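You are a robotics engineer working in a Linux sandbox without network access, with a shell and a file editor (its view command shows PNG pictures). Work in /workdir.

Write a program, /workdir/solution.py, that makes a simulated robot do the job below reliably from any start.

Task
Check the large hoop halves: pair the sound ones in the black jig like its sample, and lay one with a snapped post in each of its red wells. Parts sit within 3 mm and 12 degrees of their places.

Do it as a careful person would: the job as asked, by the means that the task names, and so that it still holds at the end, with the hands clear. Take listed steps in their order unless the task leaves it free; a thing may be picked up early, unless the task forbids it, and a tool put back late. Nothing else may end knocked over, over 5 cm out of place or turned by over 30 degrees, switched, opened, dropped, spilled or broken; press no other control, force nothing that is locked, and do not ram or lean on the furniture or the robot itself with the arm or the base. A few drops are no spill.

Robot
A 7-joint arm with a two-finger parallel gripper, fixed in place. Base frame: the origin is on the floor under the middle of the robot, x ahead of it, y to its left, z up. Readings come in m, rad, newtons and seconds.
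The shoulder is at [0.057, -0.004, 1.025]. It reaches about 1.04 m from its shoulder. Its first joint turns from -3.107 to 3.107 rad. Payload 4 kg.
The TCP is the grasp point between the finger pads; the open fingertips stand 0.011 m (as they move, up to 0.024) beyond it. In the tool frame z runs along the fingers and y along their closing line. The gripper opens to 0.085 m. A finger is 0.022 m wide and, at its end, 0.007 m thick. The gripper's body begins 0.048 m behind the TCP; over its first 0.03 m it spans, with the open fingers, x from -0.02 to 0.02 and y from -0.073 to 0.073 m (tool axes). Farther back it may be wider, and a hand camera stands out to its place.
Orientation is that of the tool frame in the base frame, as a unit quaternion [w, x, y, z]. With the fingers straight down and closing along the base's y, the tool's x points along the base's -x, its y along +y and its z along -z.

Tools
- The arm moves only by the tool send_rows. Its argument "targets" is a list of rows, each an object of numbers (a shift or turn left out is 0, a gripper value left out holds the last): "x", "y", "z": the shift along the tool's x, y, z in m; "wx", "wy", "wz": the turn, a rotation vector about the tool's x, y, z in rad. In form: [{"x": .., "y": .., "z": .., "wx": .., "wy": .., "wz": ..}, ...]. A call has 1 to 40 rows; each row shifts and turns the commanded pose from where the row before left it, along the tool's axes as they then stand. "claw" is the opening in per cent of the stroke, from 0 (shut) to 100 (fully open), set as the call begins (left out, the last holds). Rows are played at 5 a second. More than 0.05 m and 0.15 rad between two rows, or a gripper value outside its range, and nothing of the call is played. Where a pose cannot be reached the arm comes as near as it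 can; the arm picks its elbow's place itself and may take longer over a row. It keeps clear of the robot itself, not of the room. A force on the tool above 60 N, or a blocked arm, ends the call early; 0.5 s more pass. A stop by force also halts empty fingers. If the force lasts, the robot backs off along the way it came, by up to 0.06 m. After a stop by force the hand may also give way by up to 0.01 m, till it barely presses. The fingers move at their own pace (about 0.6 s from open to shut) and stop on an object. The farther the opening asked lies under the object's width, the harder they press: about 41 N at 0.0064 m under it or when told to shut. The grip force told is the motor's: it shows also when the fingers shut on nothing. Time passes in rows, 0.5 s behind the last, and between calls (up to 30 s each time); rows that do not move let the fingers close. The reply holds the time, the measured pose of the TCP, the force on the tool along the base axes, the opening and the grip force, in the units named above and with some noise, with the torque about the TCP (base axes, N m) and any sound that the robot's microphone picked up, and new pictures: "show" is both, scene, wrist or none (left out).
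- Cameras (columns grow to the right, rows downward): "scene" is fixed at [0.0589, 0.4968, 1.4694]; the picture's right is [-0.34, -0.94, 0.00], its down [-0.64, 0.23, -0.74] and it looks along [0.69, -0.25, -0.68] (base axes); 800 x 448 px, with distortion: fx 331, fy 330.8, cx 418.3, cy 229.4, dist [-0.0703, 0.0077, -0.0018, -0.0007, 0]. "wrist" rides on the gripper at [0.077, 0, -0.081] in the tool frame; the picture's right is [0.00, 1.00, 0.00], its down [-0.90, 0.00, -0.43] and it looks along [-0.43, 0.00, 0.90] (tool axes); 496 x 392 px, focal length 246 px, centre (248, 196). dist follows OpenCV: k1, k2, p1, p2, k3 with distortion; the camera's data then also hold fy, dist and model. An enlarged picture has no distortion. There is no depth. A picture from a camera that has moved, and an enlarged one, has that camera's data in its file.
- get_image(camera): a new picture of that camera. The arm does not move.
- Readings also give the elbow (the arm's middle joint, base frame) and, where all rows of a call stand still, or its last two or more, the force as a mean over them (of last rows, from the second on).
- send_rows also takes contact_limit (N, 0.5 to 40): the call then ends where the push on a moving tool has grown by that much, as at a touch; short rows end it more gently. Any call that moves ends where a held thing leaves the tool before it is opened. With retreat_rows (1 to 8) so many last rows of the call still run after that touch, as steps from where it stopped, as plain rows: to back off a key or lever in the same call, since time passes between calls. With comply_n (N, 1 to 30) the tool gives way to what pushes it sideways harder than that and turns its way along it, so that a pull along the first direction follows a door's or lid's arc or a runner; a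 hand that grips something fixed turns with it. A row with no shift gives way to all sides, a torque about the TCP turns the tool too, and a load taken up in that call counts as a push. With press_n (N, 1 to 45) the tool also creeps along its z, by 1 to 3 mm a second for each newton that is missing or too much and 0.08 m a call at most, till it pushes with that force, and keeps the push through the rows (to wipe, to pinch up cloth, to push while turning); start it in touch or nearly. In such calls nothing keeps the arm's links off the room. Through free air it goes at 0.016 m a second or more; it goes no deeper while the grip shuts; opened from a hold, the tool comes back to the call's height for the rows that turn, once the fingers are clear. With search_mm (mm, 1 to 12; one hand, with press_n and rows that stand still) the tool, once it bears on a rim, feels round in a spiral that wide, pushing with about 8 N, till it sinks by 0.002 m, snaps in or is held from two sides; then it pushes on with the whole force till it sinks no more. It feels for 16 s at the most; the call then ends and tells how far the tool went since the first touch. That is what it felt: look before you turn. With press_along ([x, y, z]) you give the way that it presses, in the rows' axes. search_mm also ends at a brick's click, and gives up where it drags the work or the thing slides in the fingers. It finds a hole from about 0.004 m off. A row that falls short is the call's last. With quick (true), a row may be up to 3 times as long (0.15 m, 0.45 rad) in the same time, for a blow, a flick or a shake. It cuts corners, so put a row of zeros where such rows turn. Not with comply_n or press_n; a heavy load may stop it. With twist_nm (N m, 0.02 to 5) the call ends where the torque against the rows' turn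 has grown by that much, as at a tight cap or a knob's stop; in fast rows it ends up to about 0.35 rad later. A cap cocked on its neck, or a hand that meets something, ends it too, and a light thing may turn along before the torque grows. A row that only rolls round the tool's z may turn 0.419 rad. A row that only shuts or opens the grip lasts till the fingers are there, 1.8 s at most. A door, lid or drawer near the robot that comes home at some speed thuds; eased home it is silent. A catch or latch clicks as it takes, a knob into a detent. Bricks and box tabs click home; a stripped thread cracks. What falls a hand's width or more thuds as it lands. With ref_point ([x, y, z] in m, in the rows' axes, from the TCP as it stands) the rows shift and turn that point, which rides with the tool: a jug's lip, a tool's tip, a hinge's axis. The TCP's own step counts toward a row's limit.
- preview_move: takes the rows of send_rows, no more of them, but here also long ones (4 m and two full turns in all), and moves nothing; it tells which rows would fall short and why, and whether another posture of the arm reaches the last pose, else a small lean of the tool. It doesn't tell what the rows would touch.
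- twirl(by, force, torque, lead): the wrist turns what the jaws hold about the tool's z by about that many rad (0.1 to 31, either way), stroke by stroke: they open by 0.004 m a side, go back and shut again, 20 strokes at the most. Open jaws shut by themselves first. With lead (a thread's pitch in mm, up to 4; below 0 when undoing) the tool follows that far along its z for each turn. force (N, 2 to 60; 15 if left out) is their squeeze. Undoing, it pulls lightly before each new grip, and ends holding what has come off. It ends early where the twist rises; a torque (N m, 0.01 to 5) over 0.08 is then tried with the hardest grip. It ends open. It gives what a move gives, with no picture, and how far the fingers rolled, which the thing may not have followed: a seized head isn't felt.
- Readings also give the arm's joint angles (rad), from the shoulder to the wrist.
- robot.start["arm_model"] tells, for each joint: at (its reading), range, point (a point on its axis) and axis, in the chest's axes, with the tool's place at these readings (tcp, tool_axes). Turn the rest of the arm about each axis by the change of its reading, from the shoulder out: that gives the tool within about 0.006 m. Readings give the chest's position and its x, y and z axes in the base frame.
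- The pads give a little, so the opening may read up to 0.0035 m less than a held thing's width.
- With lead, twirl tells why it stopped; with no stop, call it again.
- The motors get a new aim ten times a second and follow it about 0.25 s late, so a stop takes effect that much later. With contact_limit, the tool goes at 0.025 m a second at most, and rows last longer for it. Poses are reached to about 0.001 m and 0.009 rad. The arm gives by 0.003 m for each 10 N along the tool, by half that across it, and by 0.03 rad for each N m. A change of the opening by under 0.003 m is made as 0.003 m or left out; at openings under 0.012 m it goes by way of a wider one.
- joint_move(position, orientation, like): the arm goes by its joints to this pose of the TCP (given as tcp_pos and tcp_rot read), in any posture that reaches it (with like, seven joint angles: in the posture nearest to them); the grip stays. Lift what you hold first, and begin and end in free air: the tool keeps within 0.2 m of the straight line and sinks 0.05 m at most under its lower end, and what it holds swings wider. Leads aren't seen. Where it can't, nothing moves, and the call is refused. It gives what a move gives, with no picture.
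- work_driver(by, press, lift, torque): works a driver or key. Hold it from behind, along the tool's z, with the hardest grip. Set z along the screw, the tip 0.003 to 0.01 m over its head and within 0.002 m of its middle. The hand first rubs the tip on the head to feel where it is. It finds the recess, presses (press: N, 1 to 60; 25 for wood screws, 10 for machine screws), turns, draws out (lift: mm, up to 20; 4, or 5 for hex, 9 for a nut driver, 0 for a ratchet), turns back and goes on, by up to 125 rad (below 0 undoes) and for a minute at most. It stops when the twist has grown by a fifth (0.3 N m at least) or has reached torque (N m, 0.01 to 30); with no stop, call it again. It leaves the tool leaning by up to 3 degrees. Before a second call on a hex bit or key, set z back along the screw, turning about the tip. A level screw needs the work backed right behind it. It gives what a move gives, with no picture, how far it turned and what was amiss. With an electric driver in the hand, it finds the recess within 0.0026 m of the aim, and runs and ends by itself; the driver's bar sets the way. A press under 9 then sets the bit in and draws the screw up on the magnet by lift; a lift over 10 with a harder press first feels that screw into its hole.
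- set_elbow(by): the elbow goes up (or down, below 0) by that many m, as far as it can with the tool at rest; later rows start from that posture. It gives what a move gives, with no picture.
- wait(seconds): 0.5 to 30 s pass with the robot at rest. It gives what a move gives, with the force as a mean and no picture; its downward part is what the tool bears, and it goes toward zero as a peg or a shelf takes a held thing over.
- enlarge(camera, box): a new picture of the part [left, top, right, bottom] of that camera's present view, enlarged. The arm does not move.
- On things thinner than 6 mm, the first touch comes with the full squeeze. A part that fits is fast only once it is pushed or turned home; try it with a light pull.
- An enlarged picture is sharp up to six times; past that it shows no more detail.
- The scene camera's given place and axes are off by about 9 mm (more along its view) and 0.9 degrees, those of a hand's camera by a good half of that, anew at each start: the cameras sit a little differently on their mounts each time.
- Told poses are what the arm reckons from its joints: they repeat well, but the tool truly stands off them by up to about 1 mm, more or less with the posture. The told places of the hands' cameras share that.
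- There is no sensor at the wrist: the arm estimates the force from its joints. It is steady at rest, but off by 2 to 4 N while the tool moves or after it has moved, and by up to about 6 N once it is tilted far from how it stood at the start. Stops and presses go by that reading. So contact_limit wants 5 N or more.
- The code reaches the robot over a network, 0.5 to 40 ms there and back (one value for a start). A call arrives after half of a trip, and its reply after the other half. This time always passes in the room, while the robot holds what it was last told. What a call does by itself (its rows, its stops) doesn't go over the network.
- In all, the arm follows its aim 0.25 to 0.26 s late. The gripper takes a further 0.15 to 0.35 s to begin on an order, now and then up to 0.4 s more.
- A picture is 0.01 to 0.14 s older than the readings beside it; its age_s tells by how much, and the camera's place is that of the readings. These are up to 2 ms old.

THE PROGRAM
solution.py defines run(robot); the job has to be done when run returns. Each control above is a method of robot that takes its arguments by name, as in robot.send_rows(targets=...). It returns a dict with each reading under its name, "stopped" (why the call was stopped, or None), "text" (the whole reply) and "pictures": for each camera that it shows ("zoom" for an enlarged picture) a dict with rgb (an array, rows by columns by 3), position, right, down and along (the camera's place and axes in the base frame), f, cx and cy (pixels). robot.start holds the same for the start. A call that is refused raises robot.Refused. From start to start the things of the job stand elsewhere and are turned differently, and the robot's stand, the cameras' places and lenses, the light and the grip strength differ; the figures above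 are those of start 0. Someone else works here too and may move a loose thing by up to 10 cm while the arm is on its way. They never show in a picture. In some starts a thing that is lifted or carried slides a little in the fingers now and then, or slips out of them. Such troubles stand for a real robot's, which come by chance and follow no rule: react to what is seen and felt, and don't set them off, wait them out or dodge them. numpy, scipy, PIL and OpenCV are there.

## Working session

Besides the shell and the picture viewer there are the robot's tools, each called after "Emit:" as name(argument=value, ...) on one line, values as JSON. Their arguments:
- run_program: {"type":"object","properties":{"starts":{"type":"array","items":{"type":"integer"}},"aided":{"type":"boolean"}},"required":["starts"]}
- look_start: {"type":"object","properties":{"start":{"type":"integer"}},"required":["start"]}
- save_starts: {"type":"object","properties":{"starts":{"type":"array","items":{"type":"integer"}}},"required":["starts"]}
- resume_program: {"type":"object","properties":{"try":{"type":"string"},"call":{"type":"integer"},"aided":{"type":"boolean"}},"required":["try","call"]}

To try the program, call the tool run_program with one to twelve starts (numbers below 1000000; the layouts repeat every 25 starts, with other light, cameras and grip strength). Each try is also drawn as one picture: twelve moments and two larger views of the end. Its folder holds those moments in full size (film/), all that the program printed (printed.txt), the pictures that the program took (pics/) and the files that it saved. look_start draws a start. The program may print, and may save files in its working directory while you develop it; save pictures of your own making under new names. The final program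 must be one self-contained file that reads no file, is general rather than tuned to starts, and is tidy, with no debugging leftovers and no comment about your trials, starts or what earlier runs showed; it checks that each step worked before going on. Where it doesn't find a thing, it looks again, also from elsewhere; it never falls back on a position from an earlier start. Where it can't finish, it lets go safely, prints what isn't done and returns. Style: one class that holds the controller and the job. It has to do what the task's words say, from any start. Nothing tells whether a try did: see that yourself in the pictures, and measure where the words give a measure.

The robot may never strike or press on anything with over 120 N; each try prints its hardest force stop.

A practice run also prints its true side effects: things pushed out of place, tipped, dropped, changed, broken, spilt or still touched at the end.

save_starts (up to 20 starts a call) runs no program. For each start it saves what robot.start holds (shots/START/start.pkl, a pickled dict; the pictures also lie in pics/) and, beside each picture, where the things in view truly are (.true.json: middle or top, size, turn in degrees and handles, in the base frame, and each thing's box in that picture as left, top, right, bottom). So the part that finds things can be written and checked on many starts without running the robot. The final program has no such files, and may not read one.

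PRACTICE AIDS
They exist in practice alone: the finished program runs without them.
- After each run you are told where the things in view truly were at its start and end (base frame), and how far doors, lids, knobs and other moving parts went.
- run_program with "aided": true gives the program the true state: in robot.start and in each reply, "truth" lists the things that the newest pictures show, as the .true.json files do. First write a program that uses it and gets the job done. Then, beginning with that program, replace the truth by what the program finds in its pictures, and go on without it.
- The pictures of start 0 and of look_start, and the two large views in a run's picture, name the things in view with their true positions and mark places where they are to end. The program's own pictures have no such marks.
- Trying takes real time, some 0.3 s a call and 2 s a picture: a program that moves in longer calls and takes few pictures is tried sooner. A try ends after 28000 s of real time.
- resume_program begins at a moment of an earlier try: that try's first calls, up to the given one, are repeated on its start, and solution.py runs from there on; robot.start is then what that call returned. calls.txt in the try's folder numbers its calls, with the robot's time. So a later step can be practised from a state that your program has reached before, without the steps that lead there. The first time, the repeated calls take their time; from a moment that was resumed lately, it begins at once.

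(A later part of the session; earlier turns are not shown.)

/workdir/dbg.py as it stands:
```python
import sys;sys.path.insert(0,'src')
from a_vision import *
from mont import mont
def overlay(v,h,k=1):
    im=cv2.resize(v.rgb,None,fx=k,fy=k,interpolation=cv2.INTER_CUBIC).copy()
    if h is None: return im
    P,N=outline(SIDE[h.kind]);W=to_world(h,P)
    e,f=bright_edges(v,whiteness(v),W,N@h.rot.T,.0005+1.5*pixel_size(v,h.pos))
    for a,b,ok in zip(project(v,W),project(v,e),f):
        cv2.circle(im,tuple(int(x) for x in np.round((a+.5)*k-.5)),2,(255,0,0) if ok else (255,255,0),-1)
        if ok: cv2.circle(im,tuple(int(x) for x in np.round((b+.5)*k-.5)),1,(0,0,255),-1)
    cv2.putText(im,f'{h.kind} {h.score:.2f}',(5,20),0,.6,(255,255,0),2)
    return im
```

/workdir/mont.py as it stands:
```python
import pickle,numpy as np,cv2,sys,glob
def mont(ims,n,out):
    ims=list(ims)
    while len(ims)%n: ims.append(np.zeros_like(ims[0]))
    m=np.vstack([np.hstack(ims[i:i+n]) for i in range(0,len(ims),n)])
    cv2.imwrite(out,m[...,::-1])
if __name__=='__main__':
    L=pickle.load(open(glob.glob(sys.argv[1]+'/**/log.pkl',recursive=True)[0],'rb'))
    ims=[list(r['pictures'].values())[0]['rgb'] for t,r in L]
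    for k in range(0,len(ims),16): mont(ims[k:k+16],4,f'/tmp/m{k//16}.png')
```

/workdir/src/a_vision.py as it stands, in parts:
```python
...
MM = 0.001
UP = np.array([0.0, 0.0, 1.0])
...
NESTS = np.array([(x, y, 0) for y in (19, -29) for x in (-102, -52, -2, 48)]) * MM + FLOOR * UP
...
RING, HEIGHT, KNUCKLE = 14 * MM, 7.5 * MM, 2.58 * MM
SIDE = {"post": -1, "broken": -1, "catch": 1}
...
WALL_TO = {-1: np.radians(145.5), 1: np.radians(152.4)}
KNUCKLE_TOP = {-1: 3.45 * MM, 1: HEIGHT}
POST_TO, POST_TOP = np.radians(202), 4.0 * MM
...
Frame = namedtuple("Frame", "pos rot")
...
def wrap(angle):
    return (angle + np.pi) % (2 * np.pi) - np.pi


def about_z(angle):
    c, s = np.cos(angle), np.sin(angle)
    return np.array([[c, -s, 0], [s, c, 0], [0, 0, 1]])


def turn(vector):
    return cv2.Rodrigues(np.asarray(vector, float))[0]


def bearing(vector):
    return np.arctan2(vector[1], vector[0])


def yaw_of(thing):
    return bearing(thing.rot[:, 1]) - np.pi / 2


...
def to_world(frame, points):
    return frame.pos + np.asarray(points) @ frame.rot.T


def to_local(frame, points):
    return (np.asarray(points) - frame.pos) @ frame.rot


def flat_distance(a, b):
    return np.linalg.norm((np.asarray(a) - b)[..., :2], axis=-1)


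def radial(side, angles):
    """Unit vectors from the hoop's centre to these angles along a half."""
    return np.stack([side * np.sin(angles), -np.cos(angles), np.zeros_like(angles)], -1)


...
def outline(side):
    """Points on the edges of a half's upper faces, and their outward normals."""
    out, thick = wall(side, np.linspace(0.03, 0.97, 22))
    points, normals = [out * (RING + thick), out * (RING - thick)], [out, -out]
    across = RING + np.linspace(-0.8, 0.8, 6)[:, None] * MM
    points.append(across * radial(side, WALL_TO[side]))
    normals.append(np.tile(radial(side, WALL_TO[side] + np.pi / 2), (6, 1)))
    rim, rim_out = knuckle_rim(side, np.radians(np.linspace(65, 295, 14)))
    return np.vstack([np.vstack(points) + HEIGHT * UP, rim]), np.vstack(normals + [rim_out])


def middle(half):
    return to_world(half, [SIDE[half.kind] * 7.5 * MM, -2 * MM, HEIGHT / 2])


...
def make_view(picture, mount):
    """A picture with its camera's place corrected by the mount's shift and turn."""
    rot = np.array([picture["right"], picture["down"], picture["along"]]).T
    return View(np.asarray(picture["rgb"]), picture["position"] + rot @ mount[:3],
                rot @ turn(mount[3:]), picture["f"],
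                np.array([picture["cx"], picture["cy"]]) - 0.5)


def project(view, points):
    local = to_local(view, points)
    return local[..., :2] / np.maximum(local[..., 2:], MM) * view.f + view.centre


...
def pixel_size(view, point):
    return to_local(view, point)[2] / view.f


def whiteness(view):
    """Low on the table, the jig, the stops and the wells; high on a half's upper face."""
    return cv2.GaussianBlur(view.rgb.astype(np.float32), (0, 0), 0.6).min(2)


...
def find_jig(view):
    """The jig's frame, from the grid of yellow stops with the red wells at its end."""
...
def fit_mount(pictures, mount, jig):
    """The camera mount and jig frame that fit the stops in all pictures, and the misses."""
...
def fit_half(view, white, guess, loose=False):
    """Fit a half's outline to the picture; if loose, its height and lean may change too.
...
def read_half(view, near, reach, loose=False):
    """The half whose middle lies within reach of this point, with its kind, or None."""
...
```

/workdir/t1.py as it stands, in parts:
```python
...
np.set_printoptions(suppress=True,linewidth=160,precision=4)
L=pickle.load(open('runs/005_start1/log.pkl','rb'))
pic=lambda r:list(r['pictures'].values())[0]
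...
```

View /tmp/m.png

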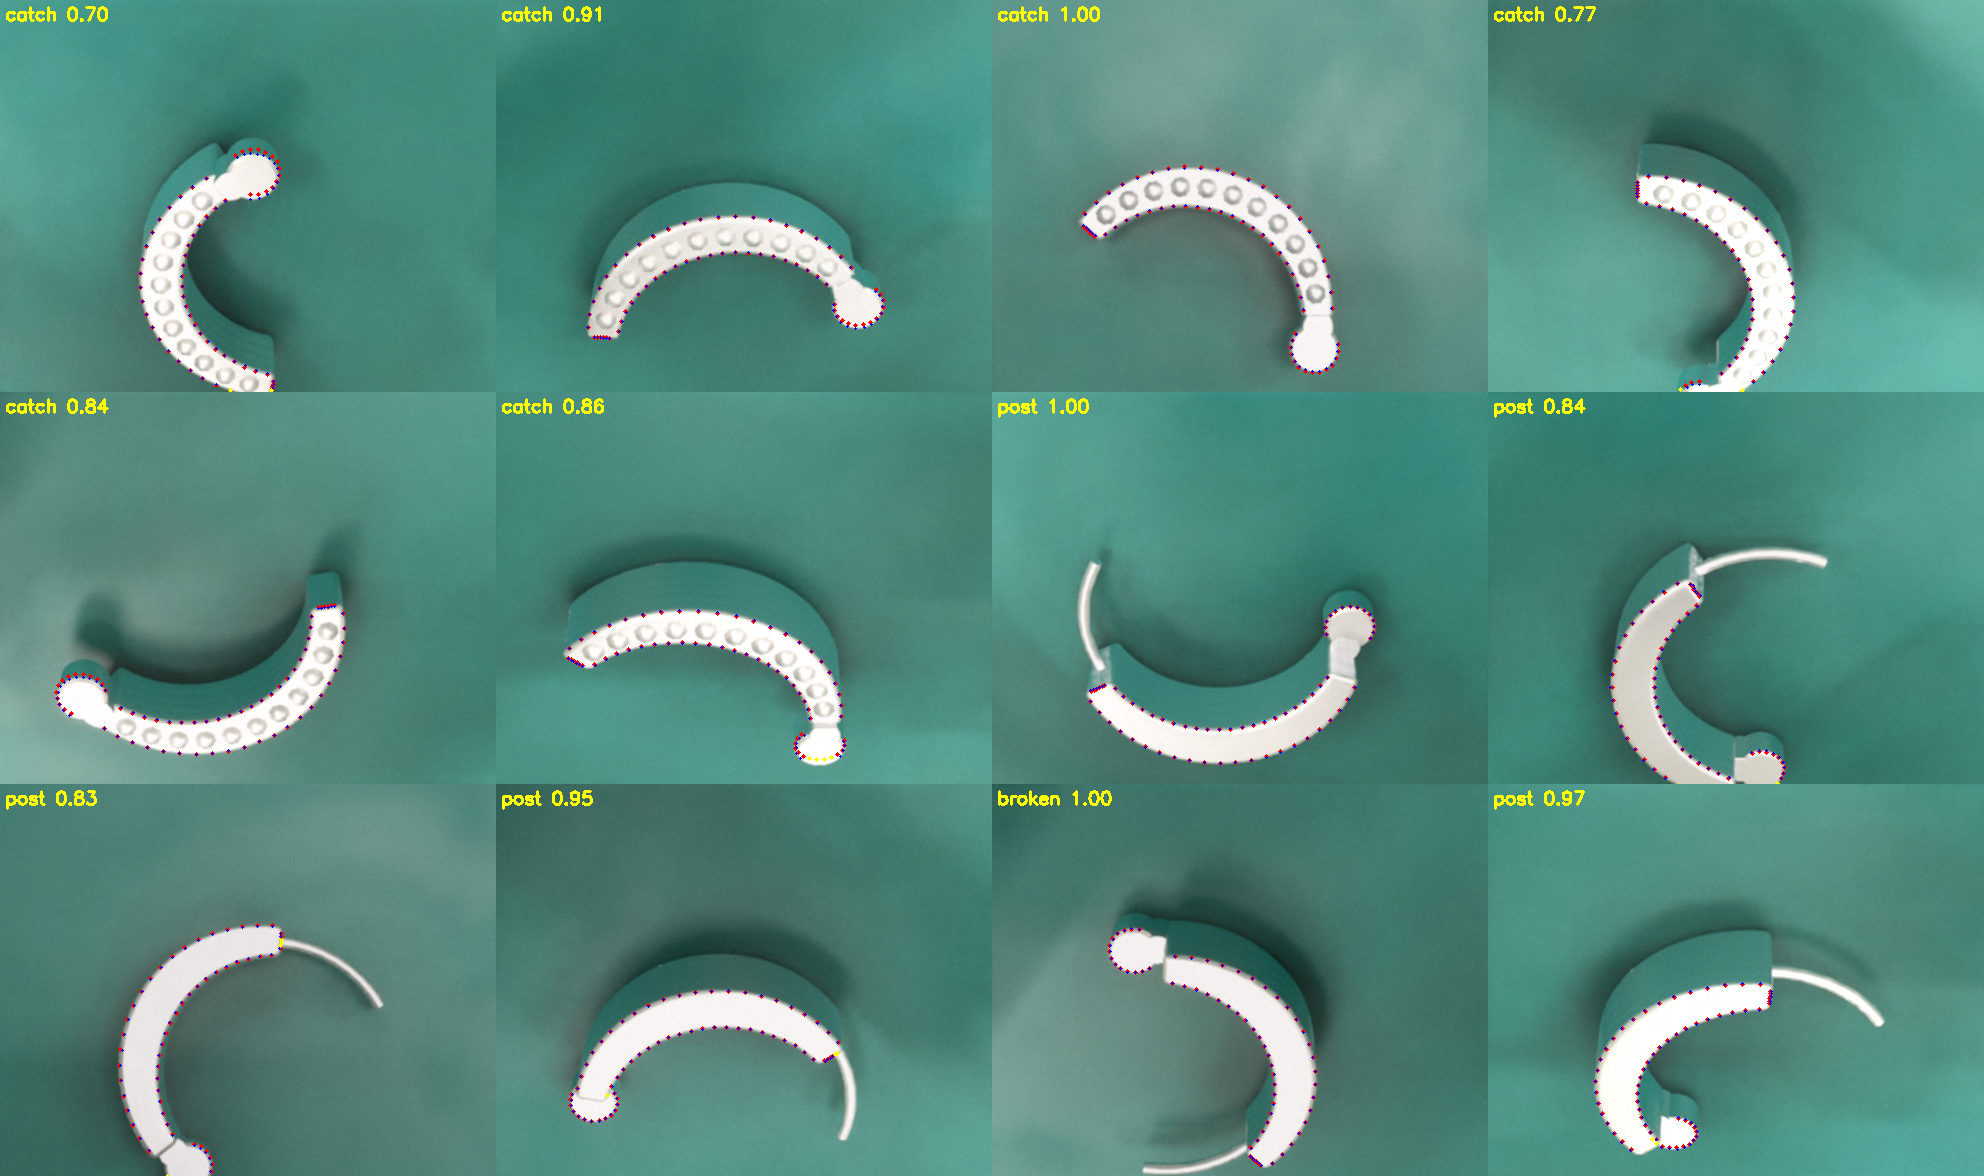

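```bash
cd /workdir; python3 - <<'E'
s=open('src/a_vision.py').read()
s=s.replace('KNUCKLE_TOP = {','WALL_TOP = {-1: HEIGHT, 1: 6.9 * MM}\nKNUCKLE_TOP = {')
s=s.replace('np.vstack([np.vstack(points) + HEIGHT * UP, rim]), np.vstack(normals + [rim_out])','np.vstack([np.vstack(points) + WALL_TOP[side] * UP, rim]), np.vstack(normals + [rim_out])')
open('src/a_vision.py','w').write(s)
E
cat > src/x_exp1.py <<'E'

import pickle
TIP = 24 * MM
FLIP = np.diag([1.0, -1.0, -1.0])
def hand_rot(heading, tilt=0.0, roll=0.0):
    return about_z(heading) @ FLIP @ turn([0, tilt, 0]) @ turn([roll, 0, 0])
def hand_angles(rot):
    heading, tilt, roll = Rotation.from_matrix(rot @ FLIP).as_euler("ZYX")
    return np.array([heading, -tilt, roll])
class J:
    def __init__(s, robot):
        s.robot=robot; s.reply=robot.start; s.aim=s.hand(); s.mount=np.zeros(6); s.log=[]
        s.shoulder=np.array([.06,0,1.025])
    def hand(s):
        rot=Rotation.from_quat(s.reply['tcp_rot'],scalar_first=True).as_matrix()
        return Frame(s.reply['tcp_pos']+TIP*rot[:,2],rot)
    def angles(s,f):
        a=hand_angles(f.rot); az=bearing(f.pos-s.shoulder); a[0]=az+wrap(a[0]-az); return a
    def move(s,*goals,step=.045,rest=1,gain=.4,**kw):
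        rows=[]
        for g in goals:
            p0,a0,a1=s.aim.pos,s.angles(s.aim),s.angles(g)
            n=int(max(np.linalg.norm(g.pos-p0)/step,np.abs(a1-a0).sum()/.14))+1
            for k in np.arange(1,n+1)/n:
                f=Frame(p0+k*(g.pos-p0),hand_rot(*(a0+k*(a1-a0))))
                d=to_local(s.aim,to_world(f,-TIP*UP))+TIP*UP
                rows.append(dict(zip(('x','y','z','wx','wy','wz'),map(float,np.r_[d,Rotation.from_matrix(s.aim.rot.T@f.rot).as_rotvec()]))))
                s.aim=f
        rows+=[{'x':0}]*rest
        while len(rows)>40:
            s.robot.send_rows(targets=rows[:38],**({'claw':kw['claw']} if 'claw' in kw else {})); rows=rows[38:]
        s.reply=r=s.robot.send_rows(targets=rows,**kw)
        h=s.hand()
        if r['stopped'] or 'out of reach' in r['text']: gain=1; print('STOP',r['text'])
        s.aim=Frame(s.aim.pos+gain*(h.pos-s.aim.pos),turn(gain*Rotation.from_matrix(h.rot@s.aim.rot.T).as_rotvec())@s.aim.rot)
        return r
    def st(s,tag):
        r=s.reply;print(tag,r['t'],(s.hand().pos*1000).round(1),hand_angles(s.hand().rot).round(3),r['wrist_force'],r['gripper_width'],r['finger_force'],r['joint angles'],[l for l in r['text'].split('\n') if 'sound' in l or 'heard' in l])
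    def zoom(s,P,size=.05,tag=''):
        w=s.robot.start['pictures']['wrist']
        R0=Rotation.from_quat(s.robot.start['tcp_rot'],scalar_first=True).as_matrix();h0=Frame(s.robot.start['tcp_pos']+TIP*R0[:,2],R0)
        v=make_view(w,s.mount);h=s.hand()
        v=v._replace(pos=to_world(h,to_local(h0,v.pos)),rot=h.rot@R0.T@v.rot)
        u=project(v,P);hh=max(33,size/2/pixel_size(v,P));hw=hh*496/392
        r=s.robot.enlarge(camera='wrist',box=[int(u[0]-hw),int(u[1]-hh),int(u[0]+hw),int(u[1]+hh)])
        s.truth=r.get('truth');s.log.append((tag,r['pictures']['zoom'],P,s.mount))
        return make_view(r['pictures']['zoom'],s.mount)
    def tr(s,P):
        return min(s.truth,key=lambda t:flat_distance(t['centre'],P)+('half' not in t['name']))
    def settle(s,goal,tol=.35*MM):
        s.move(goal)
        for i in range(10):
            e=s.hand().pos-goal.pos
            print('   err',(e*1000).round(2),((s.aim.pos-goal.pos)*1000).round(2))
            if np.linalg.norm(e[:2])<tol and abs(e[2])<.6*MM: break
            g=goal._replace(pos=goal.pos-.3*e)
            s.move(g._replace(pos=g.pos+2*MM*UP),g,gain=.2)
def run(robot):
    np.set_printoptions(suppress=True,linewidth=200,precision=4)
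    s=J(robot)
    s.move(Frame(np.array([.62,0,1.0]),hand_rot(0,.44)),show='wrist',claw=0)
    pics=[s.reply['pictures']['wrist']]
    jig=find_jig(make_view(pics[0],s.mount));az=yaw_of(jig)+np.pi/2
    for z,hd,t in((.12,0,.44),(.07,-1.6,0),(.08,0,-.1),(.07,1.6,0),(.07,1.6,.6)):
        s.move(Frame(to_world(jig,[-.02,-.02,z]),hand_rot(az+hd,t)),show='wrist',claw=100,rest=2)
        pics.append(s.reply['pictures']['wrist'])
        s.mount,jig,r=fit_mount(pics,s.mount,jig);print(s.mount,jig.pos,yaw_of(jig),len(r),r.std())
    table=jig.pos[2]
    for P,nest in (([.532,.167],5),([.568,.001],5),([.59,.216],1),([.543,-.087],1),([.529,.236],7),([.602,-.265],7)):
        P=np.r_[P,table+HEIGHT/2]
        s.move(Frame(P+.03*UP,hand_rot(s.angles(s.aim)[0])),claw=45)
        h=read_half(s.zoom(P,.06,'find'),P,.012);side=SIDE[h.kind]
        a=np.array([0,-RING,0]);b=radial(side,WALL_TO[side])*(RING+1.5*MM);u=(b-a)/np.linalg.norm(b-a);a=a-u*KNUCKLE
        c=(a+b)/2+UP*(1.6*MM if side<0 else 3.6*MM);hd=bearing(u)-side*np.pi/2
        if abs(wrap(hd+yaw_of(h)-bearing(P-s.shoulder)))>2.6: hd+=np.pi
        G=Frame(c,hand_rot(hd))
        g=Frame(to_world(h,G.pos),h.rot@G.rot)
        s.move(g._replace(pos=g.pos+.012*UP),rest=2)
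        h=read_half(s.zoom(P,.05,'pre'),P,.006);print('PART',h.kind,h.pos,np.degrees(yaw_of(h)),h.score,s.tr(P),np.linalg.norm(b-a))
        g=Frame(to_world(h,G.pos),h.rot@G.rot)
        s.move(g);s.st('down');print((g.pos*1000).round(1))
        s.move(claw=30,rest=3,gain=0);s.st('shut');hand=s.hand();held=h._replace(pos=to_local(hand,h.pos),rot=hand.rot.T@h.rot)
        def look(tag,held):
            hand=s.hand();e=held._replace(pos=to_world(hand,held.pos),rot=hand.rot@held.rot)
            v=s.zoom(middle(e),.05,tag);f=fit_half(v,whiteness(v),e);l=fit_half(v,whiteness(v),f,True)
            print(tag,'flat',((middle(f)-middle(e))@hand.rot*1000).round(2),np.degrees(wrap(yaw_of(f)-yaw_of(e))).round(1),f.score,'loose',((middle(l)-middle(e))@hand.rot*1000).round(2),np.degrees(l.rot[:,2]@hand.rot)[:2].round(1),l.score,s.tr(middle(e)))
            return f._replace(pos=to_local(hand,f.pos),rot=hand.rot.T@f.rot),f
        held,_=look('shut',held)
        s.move(g._replace(pos=g.pos+.022*UP));s.st('lift');held,_=look('lift',held)
        N=Frame(to_world(jig,NESTS[nest]+np.array([-side*.4,.5 if side<0 else .2,0])*MM),jig.rot)
        def over(z):
            R=hand_rot(hand_angles(N.rot@held.rot.T)[0]);return Frame(N.pos-R@held.pos+z*UP,R)
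        s.move(over(.016),over(.005 if side<0 else .009),rest=2);s.st('over');held,_=look('over',held)
        s.settle(over(.0036 if side<0 else .0046));s.st('settled')
        s.move(s.aim._replace(pos=s.aim.pos+UP*(over(.001 if side<0 else 0).pos[2]-s.hand().pos[2])),step=.002,gain=0);s.st('in');print((over(0).pos*1000).round(1));held,f=look('in',held)
        s.move(claw=42,rest=3,gain=0);s.st('open')
        s.move(s.aim._replace(pos=s.aim.pos+.018*UP),rest=2)
        v=s.zoom(N.pos,.055,'after');f=fit_half(v,whiteness(v),f._replace(pos=N.pos,rot=N.rot))
        print('AFTER',((to_local(jig,f.pos)-NESTS[nest])*1000).round(2),np.degrees(wrap(yaw_of(f)-yaw_of(jig))),f.score,s.tr(middle(f)),'\n')
    pickle.dump(s.log,open('log.pkl','wb'))
E
cat src/a_vision.py src/x_exp1.py > solution.py
```

```text
(no output)
```

Emit:
run_program(starts=[1], aided=true)

```text
start 1: the program ran to its end; ended at 135 s after 115 calls; force stops 0; side effects: none; picture: runs/006_start1/film.png
truly, at the start (base frame, m): black pairing jig middle [0.675, 0.0, 0.767], turned -90.0 degrees; post half middle [0.529, 0.236, 0.764], turned 154.0 degrees; beaded catch half middle [0.568, 0.001, 0.764], turned 90.0 degrees; post half middle [0.59, 0.216, 0.764], turned 105.0 degrees; broken hoop half middle [0.587, 0.109, 0.764], turned -11.0 degrees; beaded catch half middle [0.663, 0.348, 0.764], turned -135.0 degrees; post half middle [0.722, 0.334, 0.764], turned 172.0 degrees; beaded catch half middle [0.633, 0.267, 0.764], turned -167.0 degrees; post half middle [0.532, 0.167, 0.764], turned -130.0 degrees; beaded catch half middle [0.602, -0.265, 0.764], turned -97.0 degrees; post half middle [0.545, -0.339, 0.764], turned -142.0 degrees; beaded catch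 half middle [0.543, -0.087, 0.764], turned -14.0 degrees; post half middle [0.641, -0.205, 0.764], turned 156.0 degrees; beaded catch half middle [0.781, -0.211, 0.764], turned -91.0 degrees; broken hoop half middle [0.568, -0.196, 0.764], turned 169.0 degrees; post half middle [0.621, -0.34, 0.764], turned 128.0 degrees
truly, at the end (base frame, m): black pairing jig middle [0.675, 0.0, 0.767], turned -90.0 degrees; post half middle [0.645, -0.043, 0.77], turned -87.0 degrees; beaded catch half middle [0.644, 0.046, 0.77], turned -87.0 degrees; post half middle [0.694, 0.057, 0.77], turned -89.0 degrees; broken hoop half middle [0.587, 0.109, 0.764], turned -11.0 degrees; beaded catch half middle [0.663, 0.348, 0.764], turned -135.0 degrees; post half middle [0.722, 0.334, 0.764], turned 172.0 degrees; beaded catch half middle [0.633, 0.267, 0.764], turned -167.0 degrees; post half middle [0.645, 0.057, 0.77], turned -89.0 degrees; beaded catch half middle [0.646, -0.055, 0.772], turned -89.0 degrees; post half middle [0.545, -0.339, 0.764], turned -142.0 degrees; beaded catch half middle [0.693, 0.045, 0.77], turned -90.0 degrees; post half middle [0.641, -0.205, 0.764], turned 156.0 degrees; broken hoop half middle [0.568, -0.196, 0.764], turned 169.0 degrees; post half middle [0.621, -0.34, 0.764], turned 128.0 degrees; broken parts tray middle [0.81, -0.085, 0.77], turned 86.0 degrees
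': [0.019, 0.03, 0.008], 'yaw': -97.0, 'tilt': 0, 'foot_top_z': [0.76, 0.768]} 0.03123069551313453
down 120.1 [ 601.3 -262.2  763.8] [-1.955  0.001  0.002] [-0.6, -0.6, 2.0] 0.0385 0.1 [-0.162, 0.998, 0.607, 1.237, -0.578, 1.075, -1.133] []
[ 601.5 -261.9  763.6]
shut 121.6 [ 601.3 -262.2  763.8] [-1.955  0.001  0.002] [-0.8, -0.7, 2.2] 0.0312 28.3 [-0.162, 0.998, 0.607, 1.237, -0.578, 1.075, -1.133] []
shut flat [ 0.22  0.5  -0.  ] 0.2 0.703125 loose [-0.66  0.28  0.6 ] [ 3.6 -0.1] 0.796875 {'name': 'beaded catch half', 'centre': [0.601, -0.265, 0.764], 'size': [0.019, 0.03, 0.008], 'yaw': -97.0, 'tilt': 0, 'foot_top_z': [0.76, 0.768]}
lift 122.6 [ 601.1 -261.4  786.2] [-1.955  0.001  0.002] [-0.4, 0.5, 0.1] 0.0312 28.6 [-0.159, 0.967, 0.62, 1.225, -0.56, 1.115, -1.145] []
lift flat [ 0.24 -0.27  0.  ] 0.0 0.671875 loose [-0.5  -0.54  0.32] [4.2 0.5] 0.765625 {'name': 'beaded catch half', 'centre': [0.601, -0.265, 0.786], 'size': [0.019, 0.03, 0.008], 'yaw': -97.0, 'tilt': 0, 'foot_top_z': [0.782, 0.79]}
over 124.8 [644.6 -50.4 779.8] [-1.826 -0.004 -0.002] [-0.7, -0.4, 2.6] 0.0312 28.1 [0.213, 0.949, 0.611, 1.292, -0.564, 1.073, -1.358] []
over flat [-0.44 -0.03  0.  ] 0.2 0.640625 loose [-1.91 -0.1   1.58] [2.4 0.3] 0.765625 {'name': 'beaded catch half', 'centre': [0.645, -0.054, 0.78], 'size': [0.019, 0.03, 0.008], 'yaw': -90.0, 'tilt': 0, 'foot_top_z': [0.776, 0.784]}
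   err [-0.38 -0.56  0.3 ] [-0.15 -0.23  0.12]
   err [0.02 1.04 0.3 ] [ 0.1   0.34 -0.01]
   err [-0.54 -0.37  0.  ] [-0.11 -0.32 -0.07]
   err [ 0.36  0.13 -0.2 ] [ 0.2   0.11 -0.04]
   err [0.26 0.13 0.1 ] [-0.03 -0.01  0.07]
settled 130.2 [645.  -51.  774.5] [-1.832  0.004  0.002] [-0.2, -1.3, 0.3] 0.0312 27.9 [0.218, 0.956, 0.613, 1.299, -0.564, 1.058, -1.365] []
in 131.5 [645.4 -51.2 773.4] [-1.832  0.004  0.002] [-2.4, -0.4, 7.3] 0.0312 27.7 [0.216, 0.958, 0.611, 1.295, -0.565, 1.058, -1.365] []
[644.8 -51.1 769.8]
in flat [-0.02 -0.05  0.  ] -0.2 0.671875 loose [-1.34 -0.07  1.34] [2.7 0.1] 0.8125 {'name': 'beaded catch half', 'centre': [0.646, -0.054, 0.774], 'size': [0.019, 0.03, 0.008], 'yaw': -90.0, 'tilt': 0, 'foot_top_z': [0.77, 0.778]}
open 133.5 [645.4 -51.2 773.5] [-1.832  0.004  0.002] [-0.8, -1.0, 0.8] 0.0359 0.1 [0.216, 0.958, 0.611, 1.297, -0.564, 1.058, -1.367] []
AFTER [ 0.07  0.85 -0.  ] -8.363775149693065 0.46875 {'name': 'beaded catch half', 'centre': [0.646, -0.055, 0.772], 'size': [0.019, 0.03, 0.008], 'yaw': -89.0, 'tilt': 15, 'foot_top_z': [0.765, 0.779]}
```

```bash
cd /workdir; sed -e "s/'name': //; s/'size': [^]]*\], //; s/'centre': //; s/\[[^]]*, [^]]*, [^]]*, [^]]*, [^]]*, [^]]*, [^]]*\] \[\]//" runs/006_start1/printed.txt | head -128; cat > t2.py <<'E'
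import pickle,sys
from dbg import *
L=pickle.load(open(sys.argv[1]+'/log.pkl','rb'))
ims=[]
for tag,p,P,m in L:
    if tag in sys.argv[2:]:
        v=make_view(p,m);im=v.rgb.copy();cv2.putText(im,tag,(5,20),0,.6,(255,255,0),2);ims.append(im)
mont(ims,len(sys.argv)-2,'/tmp/m.png')
E
python3 t2.py runs/006_start1 shut over in after
```

```text
[ 0.     -0.0001  0.0005  0.0005  0.0021  0.0008] [0.669  0.0026 0.7799] -1.5665769999485364 24 6.516878251055216e-05
[ 0.0064 -0.0023  0.0038 -0.      0.0017  0.0017] [ 0.671  -0.0037  0.7765] -1.5673325577163204 38 6.627757581910666e-05
[ 0.0033 -0.0064  0.0207 -0.0018 -0.0002  0.0037] [0.6745 0.     0.7596] -1.5698914773759058 52 6.424919277486791e-05
[ 0.0029 -0.0065  0.0209 -0.0013  0.0008  0.0042] [0.6746 0.0001 0.7594] -1.5700852481243341 66 0.0001266158765614206
[ 0.0029 -0.0059  0.0203  0.0004  0.0006  0.0024] [0.6747 0.0002 0.76  ] -1.5682094452116042 80 0.00013622552433291649
PART post [0.5286 0.1627 0.76  ] -129.41129030547557 0.90625 {'post half', [0.532, 0.167, 0.764], 'yaw': -130.0, 'tilt': 0, 'foot_top_z': [0.76, 0.768]} 0.030756599614963385
down 25.0 [529.5 167.7 762. ] [ 1.198 -0.     0.   ] [0.8, -0.7, 1.1] 0.0387 0.1 
[529.7 167.  761.6]
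shut 26.5 [530.2 167.5 763.4] [ 1.198  0.003 -0.002] [-0.6, -0.2, 3.2] 0.0283 17.2 
shut flat [-0.47 -1.09 -0.  ] -3.0 0.625 loose [-1.4  -1.06  0.95] [ 2.  -0.9] 0.78125 {'post half', [0.531, 0.168, 0.765], 'yaw': -130.0, 'tilt': 2, 'foot_top_z': [0.76, 0.769]}
lift 27.5 [530.1 167.2 783.7] [ 1.198  0.002 -0.004] [-1.8, -0.5, 1.2] 0.0283 16.4 
lift flat [-0.36  0.26  0.  ] -0.1 0.65625 loose [-0.76  0.15 -0.  ] [ 3.6 -1.6] 0.734375 {'post half', [0.531, 0.167, 0.785], 'yaw': -130.0, 'tilt': 2, 'foot_top_z': [0.78, 0.79]}
over 29.9 [645.1  57.6 773.6] [1.943 0.004 0.005] [-2.7, -0.6, 0.2] 0.0283 18.7 
over flat [ 0.2   0.21 -0.  ] 0.1 0.71875 loose [ 0.11  0.2  -0.02] [ 1.4 -0.4] 0.78125 {'post half', [0.645, 0.058, 0.775], 'yaw': -88.0, 'tilt': 2, 'foot_top_z': [0.77, 0.78]}
   err [ 0.49  0.32 -0.38] [ 0.19  0.13 -0.15]
   err [-0.38 -0.04 -0.18] [-0.19 -0.09  0.06]
   err [-0.08 -0.04  0.02] [0.08 0.   0.05]
settled 33.1 [644.7  57.2 773. ] [ 1.943 -0.006 -0.002] [-0.8, 0.3, -0.3] 0.0283 18.3 
in 34.2 [644.9  57.1 770.4] [ 1.943 -0.005 -0.003] [-0.3, 0.5, 1.4] 0.0283 18.6 
[644.8  57.2 769.4]
in flat [ 0.12 -0.47 -0.  ] -0.2 0.734375 loose [-0.06 -0.46  0.12] [ 1.2 -0.8] 0.796875 {'post half', [0.645, 0.058, 0.772], 'yaw': -88.0, 'tilt': 2, 'foot_top_z': [0.767, 0.777]}
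open 35.5 [644.9  56.8 770.4] [ 1.943  0.002 -0.003] [-1.8, -1.6, 1.4] 0.0364 0.1 
AFTER [ 0.81  0.24 -0.  ] 0.34113735223505365 0.9375 {'post half', [0.645, 0.057, 0.77], 'yaw': -90.0, 'tilt': 0, 'foot_top_z': [0.766, 0.774]} 

PART catch [ 0.5667 -0.0064  0.76  ] -269.47233135150583 0.96875 {'beaded catch half', [0.568, 0.001, 0.764], 'yaw': 90.0, 'tilt': 0, 'foot_top_z': [0.76, 0.768]} 0.03123069551313453
down 41.3 [567.7  -3.2 763.8] [ 1.327 -0.003  0.002] [-2.2, 0.1, 1.1] 0.0393 0.0 
[568.1  -3.1 763.6]
shut 42.8 [567.7  -3.2 764. ] [ 1.327 -0.003  0.002] [-2.6, 0.1, 1.0] 0.0312 29.5 
shut flat [ 0.36 -0.12 -0.  ] -0.5 0.765625 loose [-0.69 -0.16  1.14] [ 1.5 -0.3] 0.890625 {'beaded catch half', [0.568, 0.001, 0.764], 'yaw': 90.0, 'tilt': 0, 'foot_top_z': [0.76, 0.768]}
lift 43.8 [568.6  -3.5 785.9] [ 1.327  0.001 -0.006] [-0.4, -0.8, 0.8] 0.0312 29.0 
lift flat [-0.07 -0.26 -0.  ] -0.0 0.78125 loose [-1.14 -0.3   1.15] [ 1.6 -0. ] 0.90625 {'beaded catch half', [0.569, 0.001, 0.786], 'yaw': 90.0, 'tilt': 1, 'foot_top_z': [0.782, 0.79]}
over 49.6 [643.5  49.3 778.3] [-1.815 -0.003 -0.   ] [-1.6, 0.1, 0.3] 0.0312 29.0 
over flat [ 0.13  0.51 -0.  ] 0.5 0.625 loose [-0.82  0.2   0.6 ] [3.9 0.7] 0.71875 {'beaded catch half', [0.644, 0.045, 0.779], 'yaw': -90.0, 'tilt': 0, 'foot_top_z': [0.775, 0.783]}
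   err [-0.45  0.02 -0.31] [-0.18  0.01 -0.12]
   err [ 0.28  0.08 -0.11] [0.16 0.01 0.05]
settled 51.7 [645.2  49.7 774.5] [-1.825 -0.002  0.001] [-1.4, 0.4, 1.2] 0.0312 28.9 
in 53.0 [645.8  49.7 773.5] [-1.822 -0.003 -0.   ] [-1.9, -0.6, 6.2] 0.0312 29.3 
[645.   49.6 770. ]
in flat [ 0.1   0.15 -0.  ] -0.8 0.640625 loose [-1.17  0.08  1.4 ] [1.8 0.2] 0.78125 {'beaded catch half', [0.646, 0.046, 0.774], 'yaw': -91.0, 'tilt': 0, 'foot_top_z': [0.77, 0.778]}
open 55.0 [645.7  49.6 773.6] [-1.825 -0.002  0.001] [-0.8, -0.3, 1.1] 0.0359 0.0 
AFTER [-0.23 -0.74 -0.  ] 3.039628893936031 0.890625 {'beaded catch half', [0.644, 0.046, 0.77], 'yaw': -87.0, 'tilt': 0, 'foot_top_z': [0.766, 0.774]} 

PART post [0.5876 0.2212 0.76  ] -255.1692664906585 0.890625 {'post half', [0.59, 0.216, 0.764], 'yaw': 105.0, 'tilt': 0, 'foot_top_z': [0.76, 0.768]} 0.030756599614963385
down 61.0 [590.6 217.6 761.4] [-0.992  0.    -0.004] [0.0, -0.9, 2.7] 0.0387 0.1 
[590.4 217.8 761.6]
shut 62.7 [590.9 217.6 763.4] [-0.992 -0.     0.   ] [0.8, -0.3, 4.5] 0.0283 17.2 
shut flat [-0.04 -1.34  0.  ] -3.7 0.703125 loose [-0.02 -1.5  -0.66] [ 4.1 -1.5] 0.734375 {'post half', [0.592, 0.217, 0.765], 'yaw': 104.0, 'tilt': 3, 'foot_top_z': [0.76, 0.769]}
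lift 63.7 [590.6 218.  783.1] [-0.999  0.002  0.001] [-0.5, 0.2, 0.3] 0.0283 16.7 
lift flat [-0.24  0.16 -0.  ] -0.1 0.703125 loose [-0.13  0.06 -0.69] [ 3.8 -2.6] 0.71875 {'post half', [0.591, 0.217, 0.785], 'yaw': 104.0, 'tilt': 2, 'foot_top_z': [0.78, 0.789]}
over 69.2 [693.3  56.9 775.1] [ 1.962 -0.005 -0.003] [0.6, -1.5, 1.3] 0.0283 17.5 
over flat [ 0.13 -0.45 -0.  ] 0.3 0.734375 loose [ 0.28 -0.48 -0.35] [ 1.3 -0.9] 0.765625 {'post half', [0.693, 0.058, 0.777], 'yaw': -87.0, 'tilt': 3, 'foot_top_z': [0.772, 0.781]}
   err [-0.34 -0.04 -0.2 ] [-0.14 -0.02 -0.08]
settled 70.2 [693.1  56.8 772.8] [ 1.953 -0.003 -0.002] [0.2, -0.4, 1.4] 0.0283 16.5 
in 71.3 [693.3  56.9 771. ] [ 1.951 -0.003 -0.002] [-0.8, -0.4, 0.7] 0.0283 17.0 
[693.4  56.9 769.4]
in flat [0.03 0.27 0.  ] 0.1 0.703125 loose [-0.19  0.25  0.1 ] [ 1.5 -1.1] 0.765625 {'post half', [0.693, 0.058, 0.772], 'yaw': -87.0, 'tilt': 3, 'foot_top_z': [0.768, 0.777]}
open 72.9 [693.3  56.9 771. ] [ 1.953 -0.003 -0.002] [-0.8, -0.6, 0.8] 0.0364 0.0 
AFTER [ 0.65  0.62 -0.  ] 1.0533566482034802 0.9375 {'post half', [0.694, 0.057, 0.77], 'yaw': -89.0, 'tilt': 0, 'foot_top_z': [0.766, 0.774]} 

PART catch [ 0.536  -0.0839  0.76  ] -14.130089448626075 1.0 {'beaded catch half', [0.543, -0.087, 0.764], 'yaw': -14.0, 'tilt': 0, 'foot_top_z': [0.76, 0.768]} 0.03123069551313453
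down 81.5 [538.8 -85.7 763.5] [-0.499 -0.003 -0.003] [-1.5, -0.8, -0.1] 0.0393 0.0 
[538.8 -86.  763.6]
shut 83.0 [538.8 -86.3 764. ] [-0.499 -0.003 -0.003] [-1.8, -0.6, 0.6] 0.0312 32.3 
shut flat [-0.16  0.58  0.  ] 0.5 0.703125 loose [-1.21  0.58  1.04] [2.1 0. ] 0.8125 {'beaded catch half', [0.542, -0.087, 0.764], 'yaw': -14.0, 'tilt': 0, 'foot_top_z': [0.76, 0.768]}
lift 83.9 [538.5 -86.  786.1] [-0.499 -0.003 -0.003] [0.8, -1.0, 0.7] 0.0312 32.0 
lift flat [-0.01  0.54  0.  ] 0.3 0.703125 loose [-1.12  0.57  1.06] [ 2.3 -0. ] 0.8125 {'beaded catch half', [0.542, -0.087, 0.786], 'yaw': -14.0, 'tilt': 0, 'foot_top_z': [0.782, 0.79]}
over 87.1 [693.9  49.1 778.7] [-1.832 -0.     0.003] [-1.1, -0.1, 1.9] 0.0312 31.8 
over flat [ 0.12 -0.27  0.  ] -0.3 0.671875 loose [-1.82 -0.43  2.11] [2.6 2.2] 0.78125 {'beaded catch half', [0.694, 0.046, 0.779], 'yaw': -90.0, 'tilt': 0, 'foot_top_z': [0.775, 0.783]}
   err [ 0.22 -0.25 -0.02] [ 0.09 -0.1  -0.01]
settled 88.1 [693.1  48.8 774.6] [-1.832 -0.     0.   ] [0.3, -1.2, 0.9] 0.0312 31.8 
in 89.4 [693.3  48.8 770.2] [-1.832 -0.     0.003] [-0.6, 0.4, 2.3] 0.0312 31.7 
[692.9  49.1 770. ]
in flat [ 0.33  0.17 -0.  ] 0.6 0.640625 loose [-0.38 -0.19  0.2 ] [4.6 0.5] 0.78125 {'beaded catch half', [0.693, 0.045, 0.77], 'yaw': -90.0, 'tilt': 0, 'foot_top_z': [0.766, 0.774]}
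open 91.2 [693.2  48.8 770.3] [-1.832 -0.     0.003] [-0.4, 0.4, 2.4] 0.0359 0.1 
AFTER [ 0.22  0.74 -0.  ] 0.1539286752720383 0.875 {'beaded catch half', [0.693, 0.045, 0.77], 'yaw': -90.0, 'tilt': 0, 'foot_top_z': [0.766, 0.774]} 

PART post [0.5238 0.2376 0.76  ] -206.06285273081807 0.90625 {'post half', [0.529, 0.236, 0.764], 'yaw': 154.0, 'tilt': 0, 'foot_top_z': [0.76, 0.768]} 0.030756599614963385
down 98.9 [528.  237.  760.9] [-0.14  -0.002 -0.002] [-2.0, -0.8, 2.7] 0.0387 0.1 
[528.2 237.5 761.6]
shut 100.6 [528.7 237.  763.2] [-0.14  -0.     0.004] [-1.9, -2.3, 3.4] 0.0283 19.3 
shut flat [-0.01 -0.62  0.  ] -3.7 0.609375 loose [-0.51 -0.47  0.54] [ 1.1 -3. ] 0.78125 {'post half', [0.53, 0.237, 0.765], 'yaw': 154.0, 'tilt': 4, 'foot_top_z': [0.76, 0.77]}
lift 101.6 [528.6 237.4 783.8] [-0.14  -0.002  0.002] [-0.7, 0.3, -0.3] 0.0283 19.5 
lift flat [-0.16  0.15  0.  ] 0.3 0.625 loose [-0.85  0.27  0.78] [ 1.1 -2.5] 0.75 {'post half', [0.53, 0.237, 0.786], 'yaw': 154.0, 'tilt': 4, 'foot_top_z': [0.78, 0.791]}
over 105.7 [645.8 -43.1 774.1] [ 1.946 -0.004  0.002] [-2.2, 0.3, 1.3] 0.0283 19.5 
over flat [ 0.04 -0.47  0.  ] -0.0 0.6875 loose [ 0.23 -0.4  -0.27] [ 0.5 -2.3] 0.796875 {'post half', [0.646, -0.042, 0.776], 'yaw': -86.0, 'tilt': 4, 'foot_top_z': [0.771, 0.781]}
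   err [ 0.26  0.03 -0.41] [ 0.1   0.01 -0.16]
settled 106.7 [645.9 -43.1 772.4] [1.953 0.003 0.002] [-1.0, 1.2, 1.2] 0.0283 19.5 
in 107.8 [645.3 -43.7 770.2] [1.953 0.003 0.002] [0.3, 0.1, 0.2] 0.0283 19.4 
[645.7 -43.2 769.2]
in flat [-0.02  0.14 -0.  ] -0.3 0.6875 loose [ 0.06  0.2  -0.16] [ 0.7 -2.6] 0.796875 {'post half', [0.645, -0.043, 0.772], 'yaw': -86.0, 'tilt': 4, 'foot_top_z': [0.767, 0.777]}
open 109.4 [645.4 -43.6 770.3] [1.953 0.003 0.002] [0.0, -0.4, 0.7] 0.0351 0.0 
AFTER [0.33 0.43 0.  ] 2.662688794909243 0.9375 {'post half', [0.645, -0.043, 0.77], 'yaw': -87.0, 'tilt': 0, 'foot_top_z': [0.766, 0.774]} 

PART catch [ 0.6032 -0.2589  0.76  ] -97.33942159445694 1.0 {'beaded catch half', [0.602, -0.265, 0.764], 'yaw': -97.0, 'tilt': 0, 'foot_top_z': [0.76, 0.768]} 0.03123069551313453
down 120.1 [ 601.3 -262.2  763.8] [-1.955  0.001  0.002] [-0.6, -0.6, 2.0] 0.0385 0.1 
[ 601.5 -261.9  763.6]
shut 121.6 [ 601.3 -262.2  763.8] [-1.955  0.001  0.002] [-0.8, -0.7, 2.2] 0.0312 28.3 
shut flat [ 0.22  0.5  -0.  ] 0.2 0.703125 loose [-0.66  0.28  0.6 ] [ 3.6 -0.1] 0.796875 {'beaded catch half', [0.601, -0.265, 0.764], 'yaw': -97.0, 'tilt': 0, 'foot_top_z': [0.76, 0.768]}
lift 122.6 [ 601.1 -261.4  786.2] [-1.955  0.001  0.002] [-0.4, 0.5, 0.1] 0.0312 28.6 
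lift flat [ 0.24 -0.27  0.  ] 0.0 0.671875 loose [-0.5  -0.54  0.32] [4.2 0.5] 0.765625 {'beaded catch half', [0.601, -0.265, 0.786], 'yaw': -97.0, 'tilt': 0, 'foot_top_z': [0.782, 0.79]}
over 124.8 [644.6 -50.4 779.8] [-1.826 -0.004 -0.002] [-0.7, -0.4, 2.6] 0.0312 28.1 
over flat [-0.44 -0.03  0.  ] 0.2 0.640625 loose [-1.91 -0.1   1.58] [2.4 0.3] 0.765625 {'beaded catch half', [0.645, -0.054, 0.78], 'yaw': -90.0, 'tilt': 0, 'foot_top_z': [0.776, 0.784]}
   err [-0.38 -0.56  0.3 ] [-0.15 -0.23  0.12]
   err [0.02 1.04 0.3 ] [ 0.1   0.34 -0.01]
   err [-0.54 -0.37  0.  ] [-0.11 -0.32 -0.07]
   err [ 0.36  0.13 -0.2 ] [ 0.2   0.11 -0.04]
   err [0.26 0.13 0.1 ] [-0.03 -0.01  0.07]
settled 130.2 [645.  -51.  774.5] [-1.832  0.004  0.002] [-0.2, -1.3, 0.3] 0.0312 27.9 
in 131.5 [645.4 -51.2 773.4] [-1.832  0.004  0.002] [-2.4, -0.4, 7.3] 0.0312 27.7 
[644.8 -51.1 769.8]
in flat [-0.02 -0.05  0.  ] -0.2 0.671875 loose [-1.34 -0.07  1.34] [2.7 0.1] 0.8125 {'beaded catch half', [0.646, -0.054, 0.774], 'yaw': -90.0, 'tilt': 0, 'foot_top_z': [0.77, 0.778]}
open 133.5 [645.4 -51.2 773.5] [-1.832  0.004  0.002] [-0.8, -1.0, 0.8] 0.0359 0.1 
AFTER [ 0.07  0.85 -0.  ] -8.363775149693065 0.46875 {'beaded catch half', [0.646, -0.055, 0.772], 'yaw': -89.0, 'tilt': 15, 'foot_top_z': [0.765, 0.779]} 
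```

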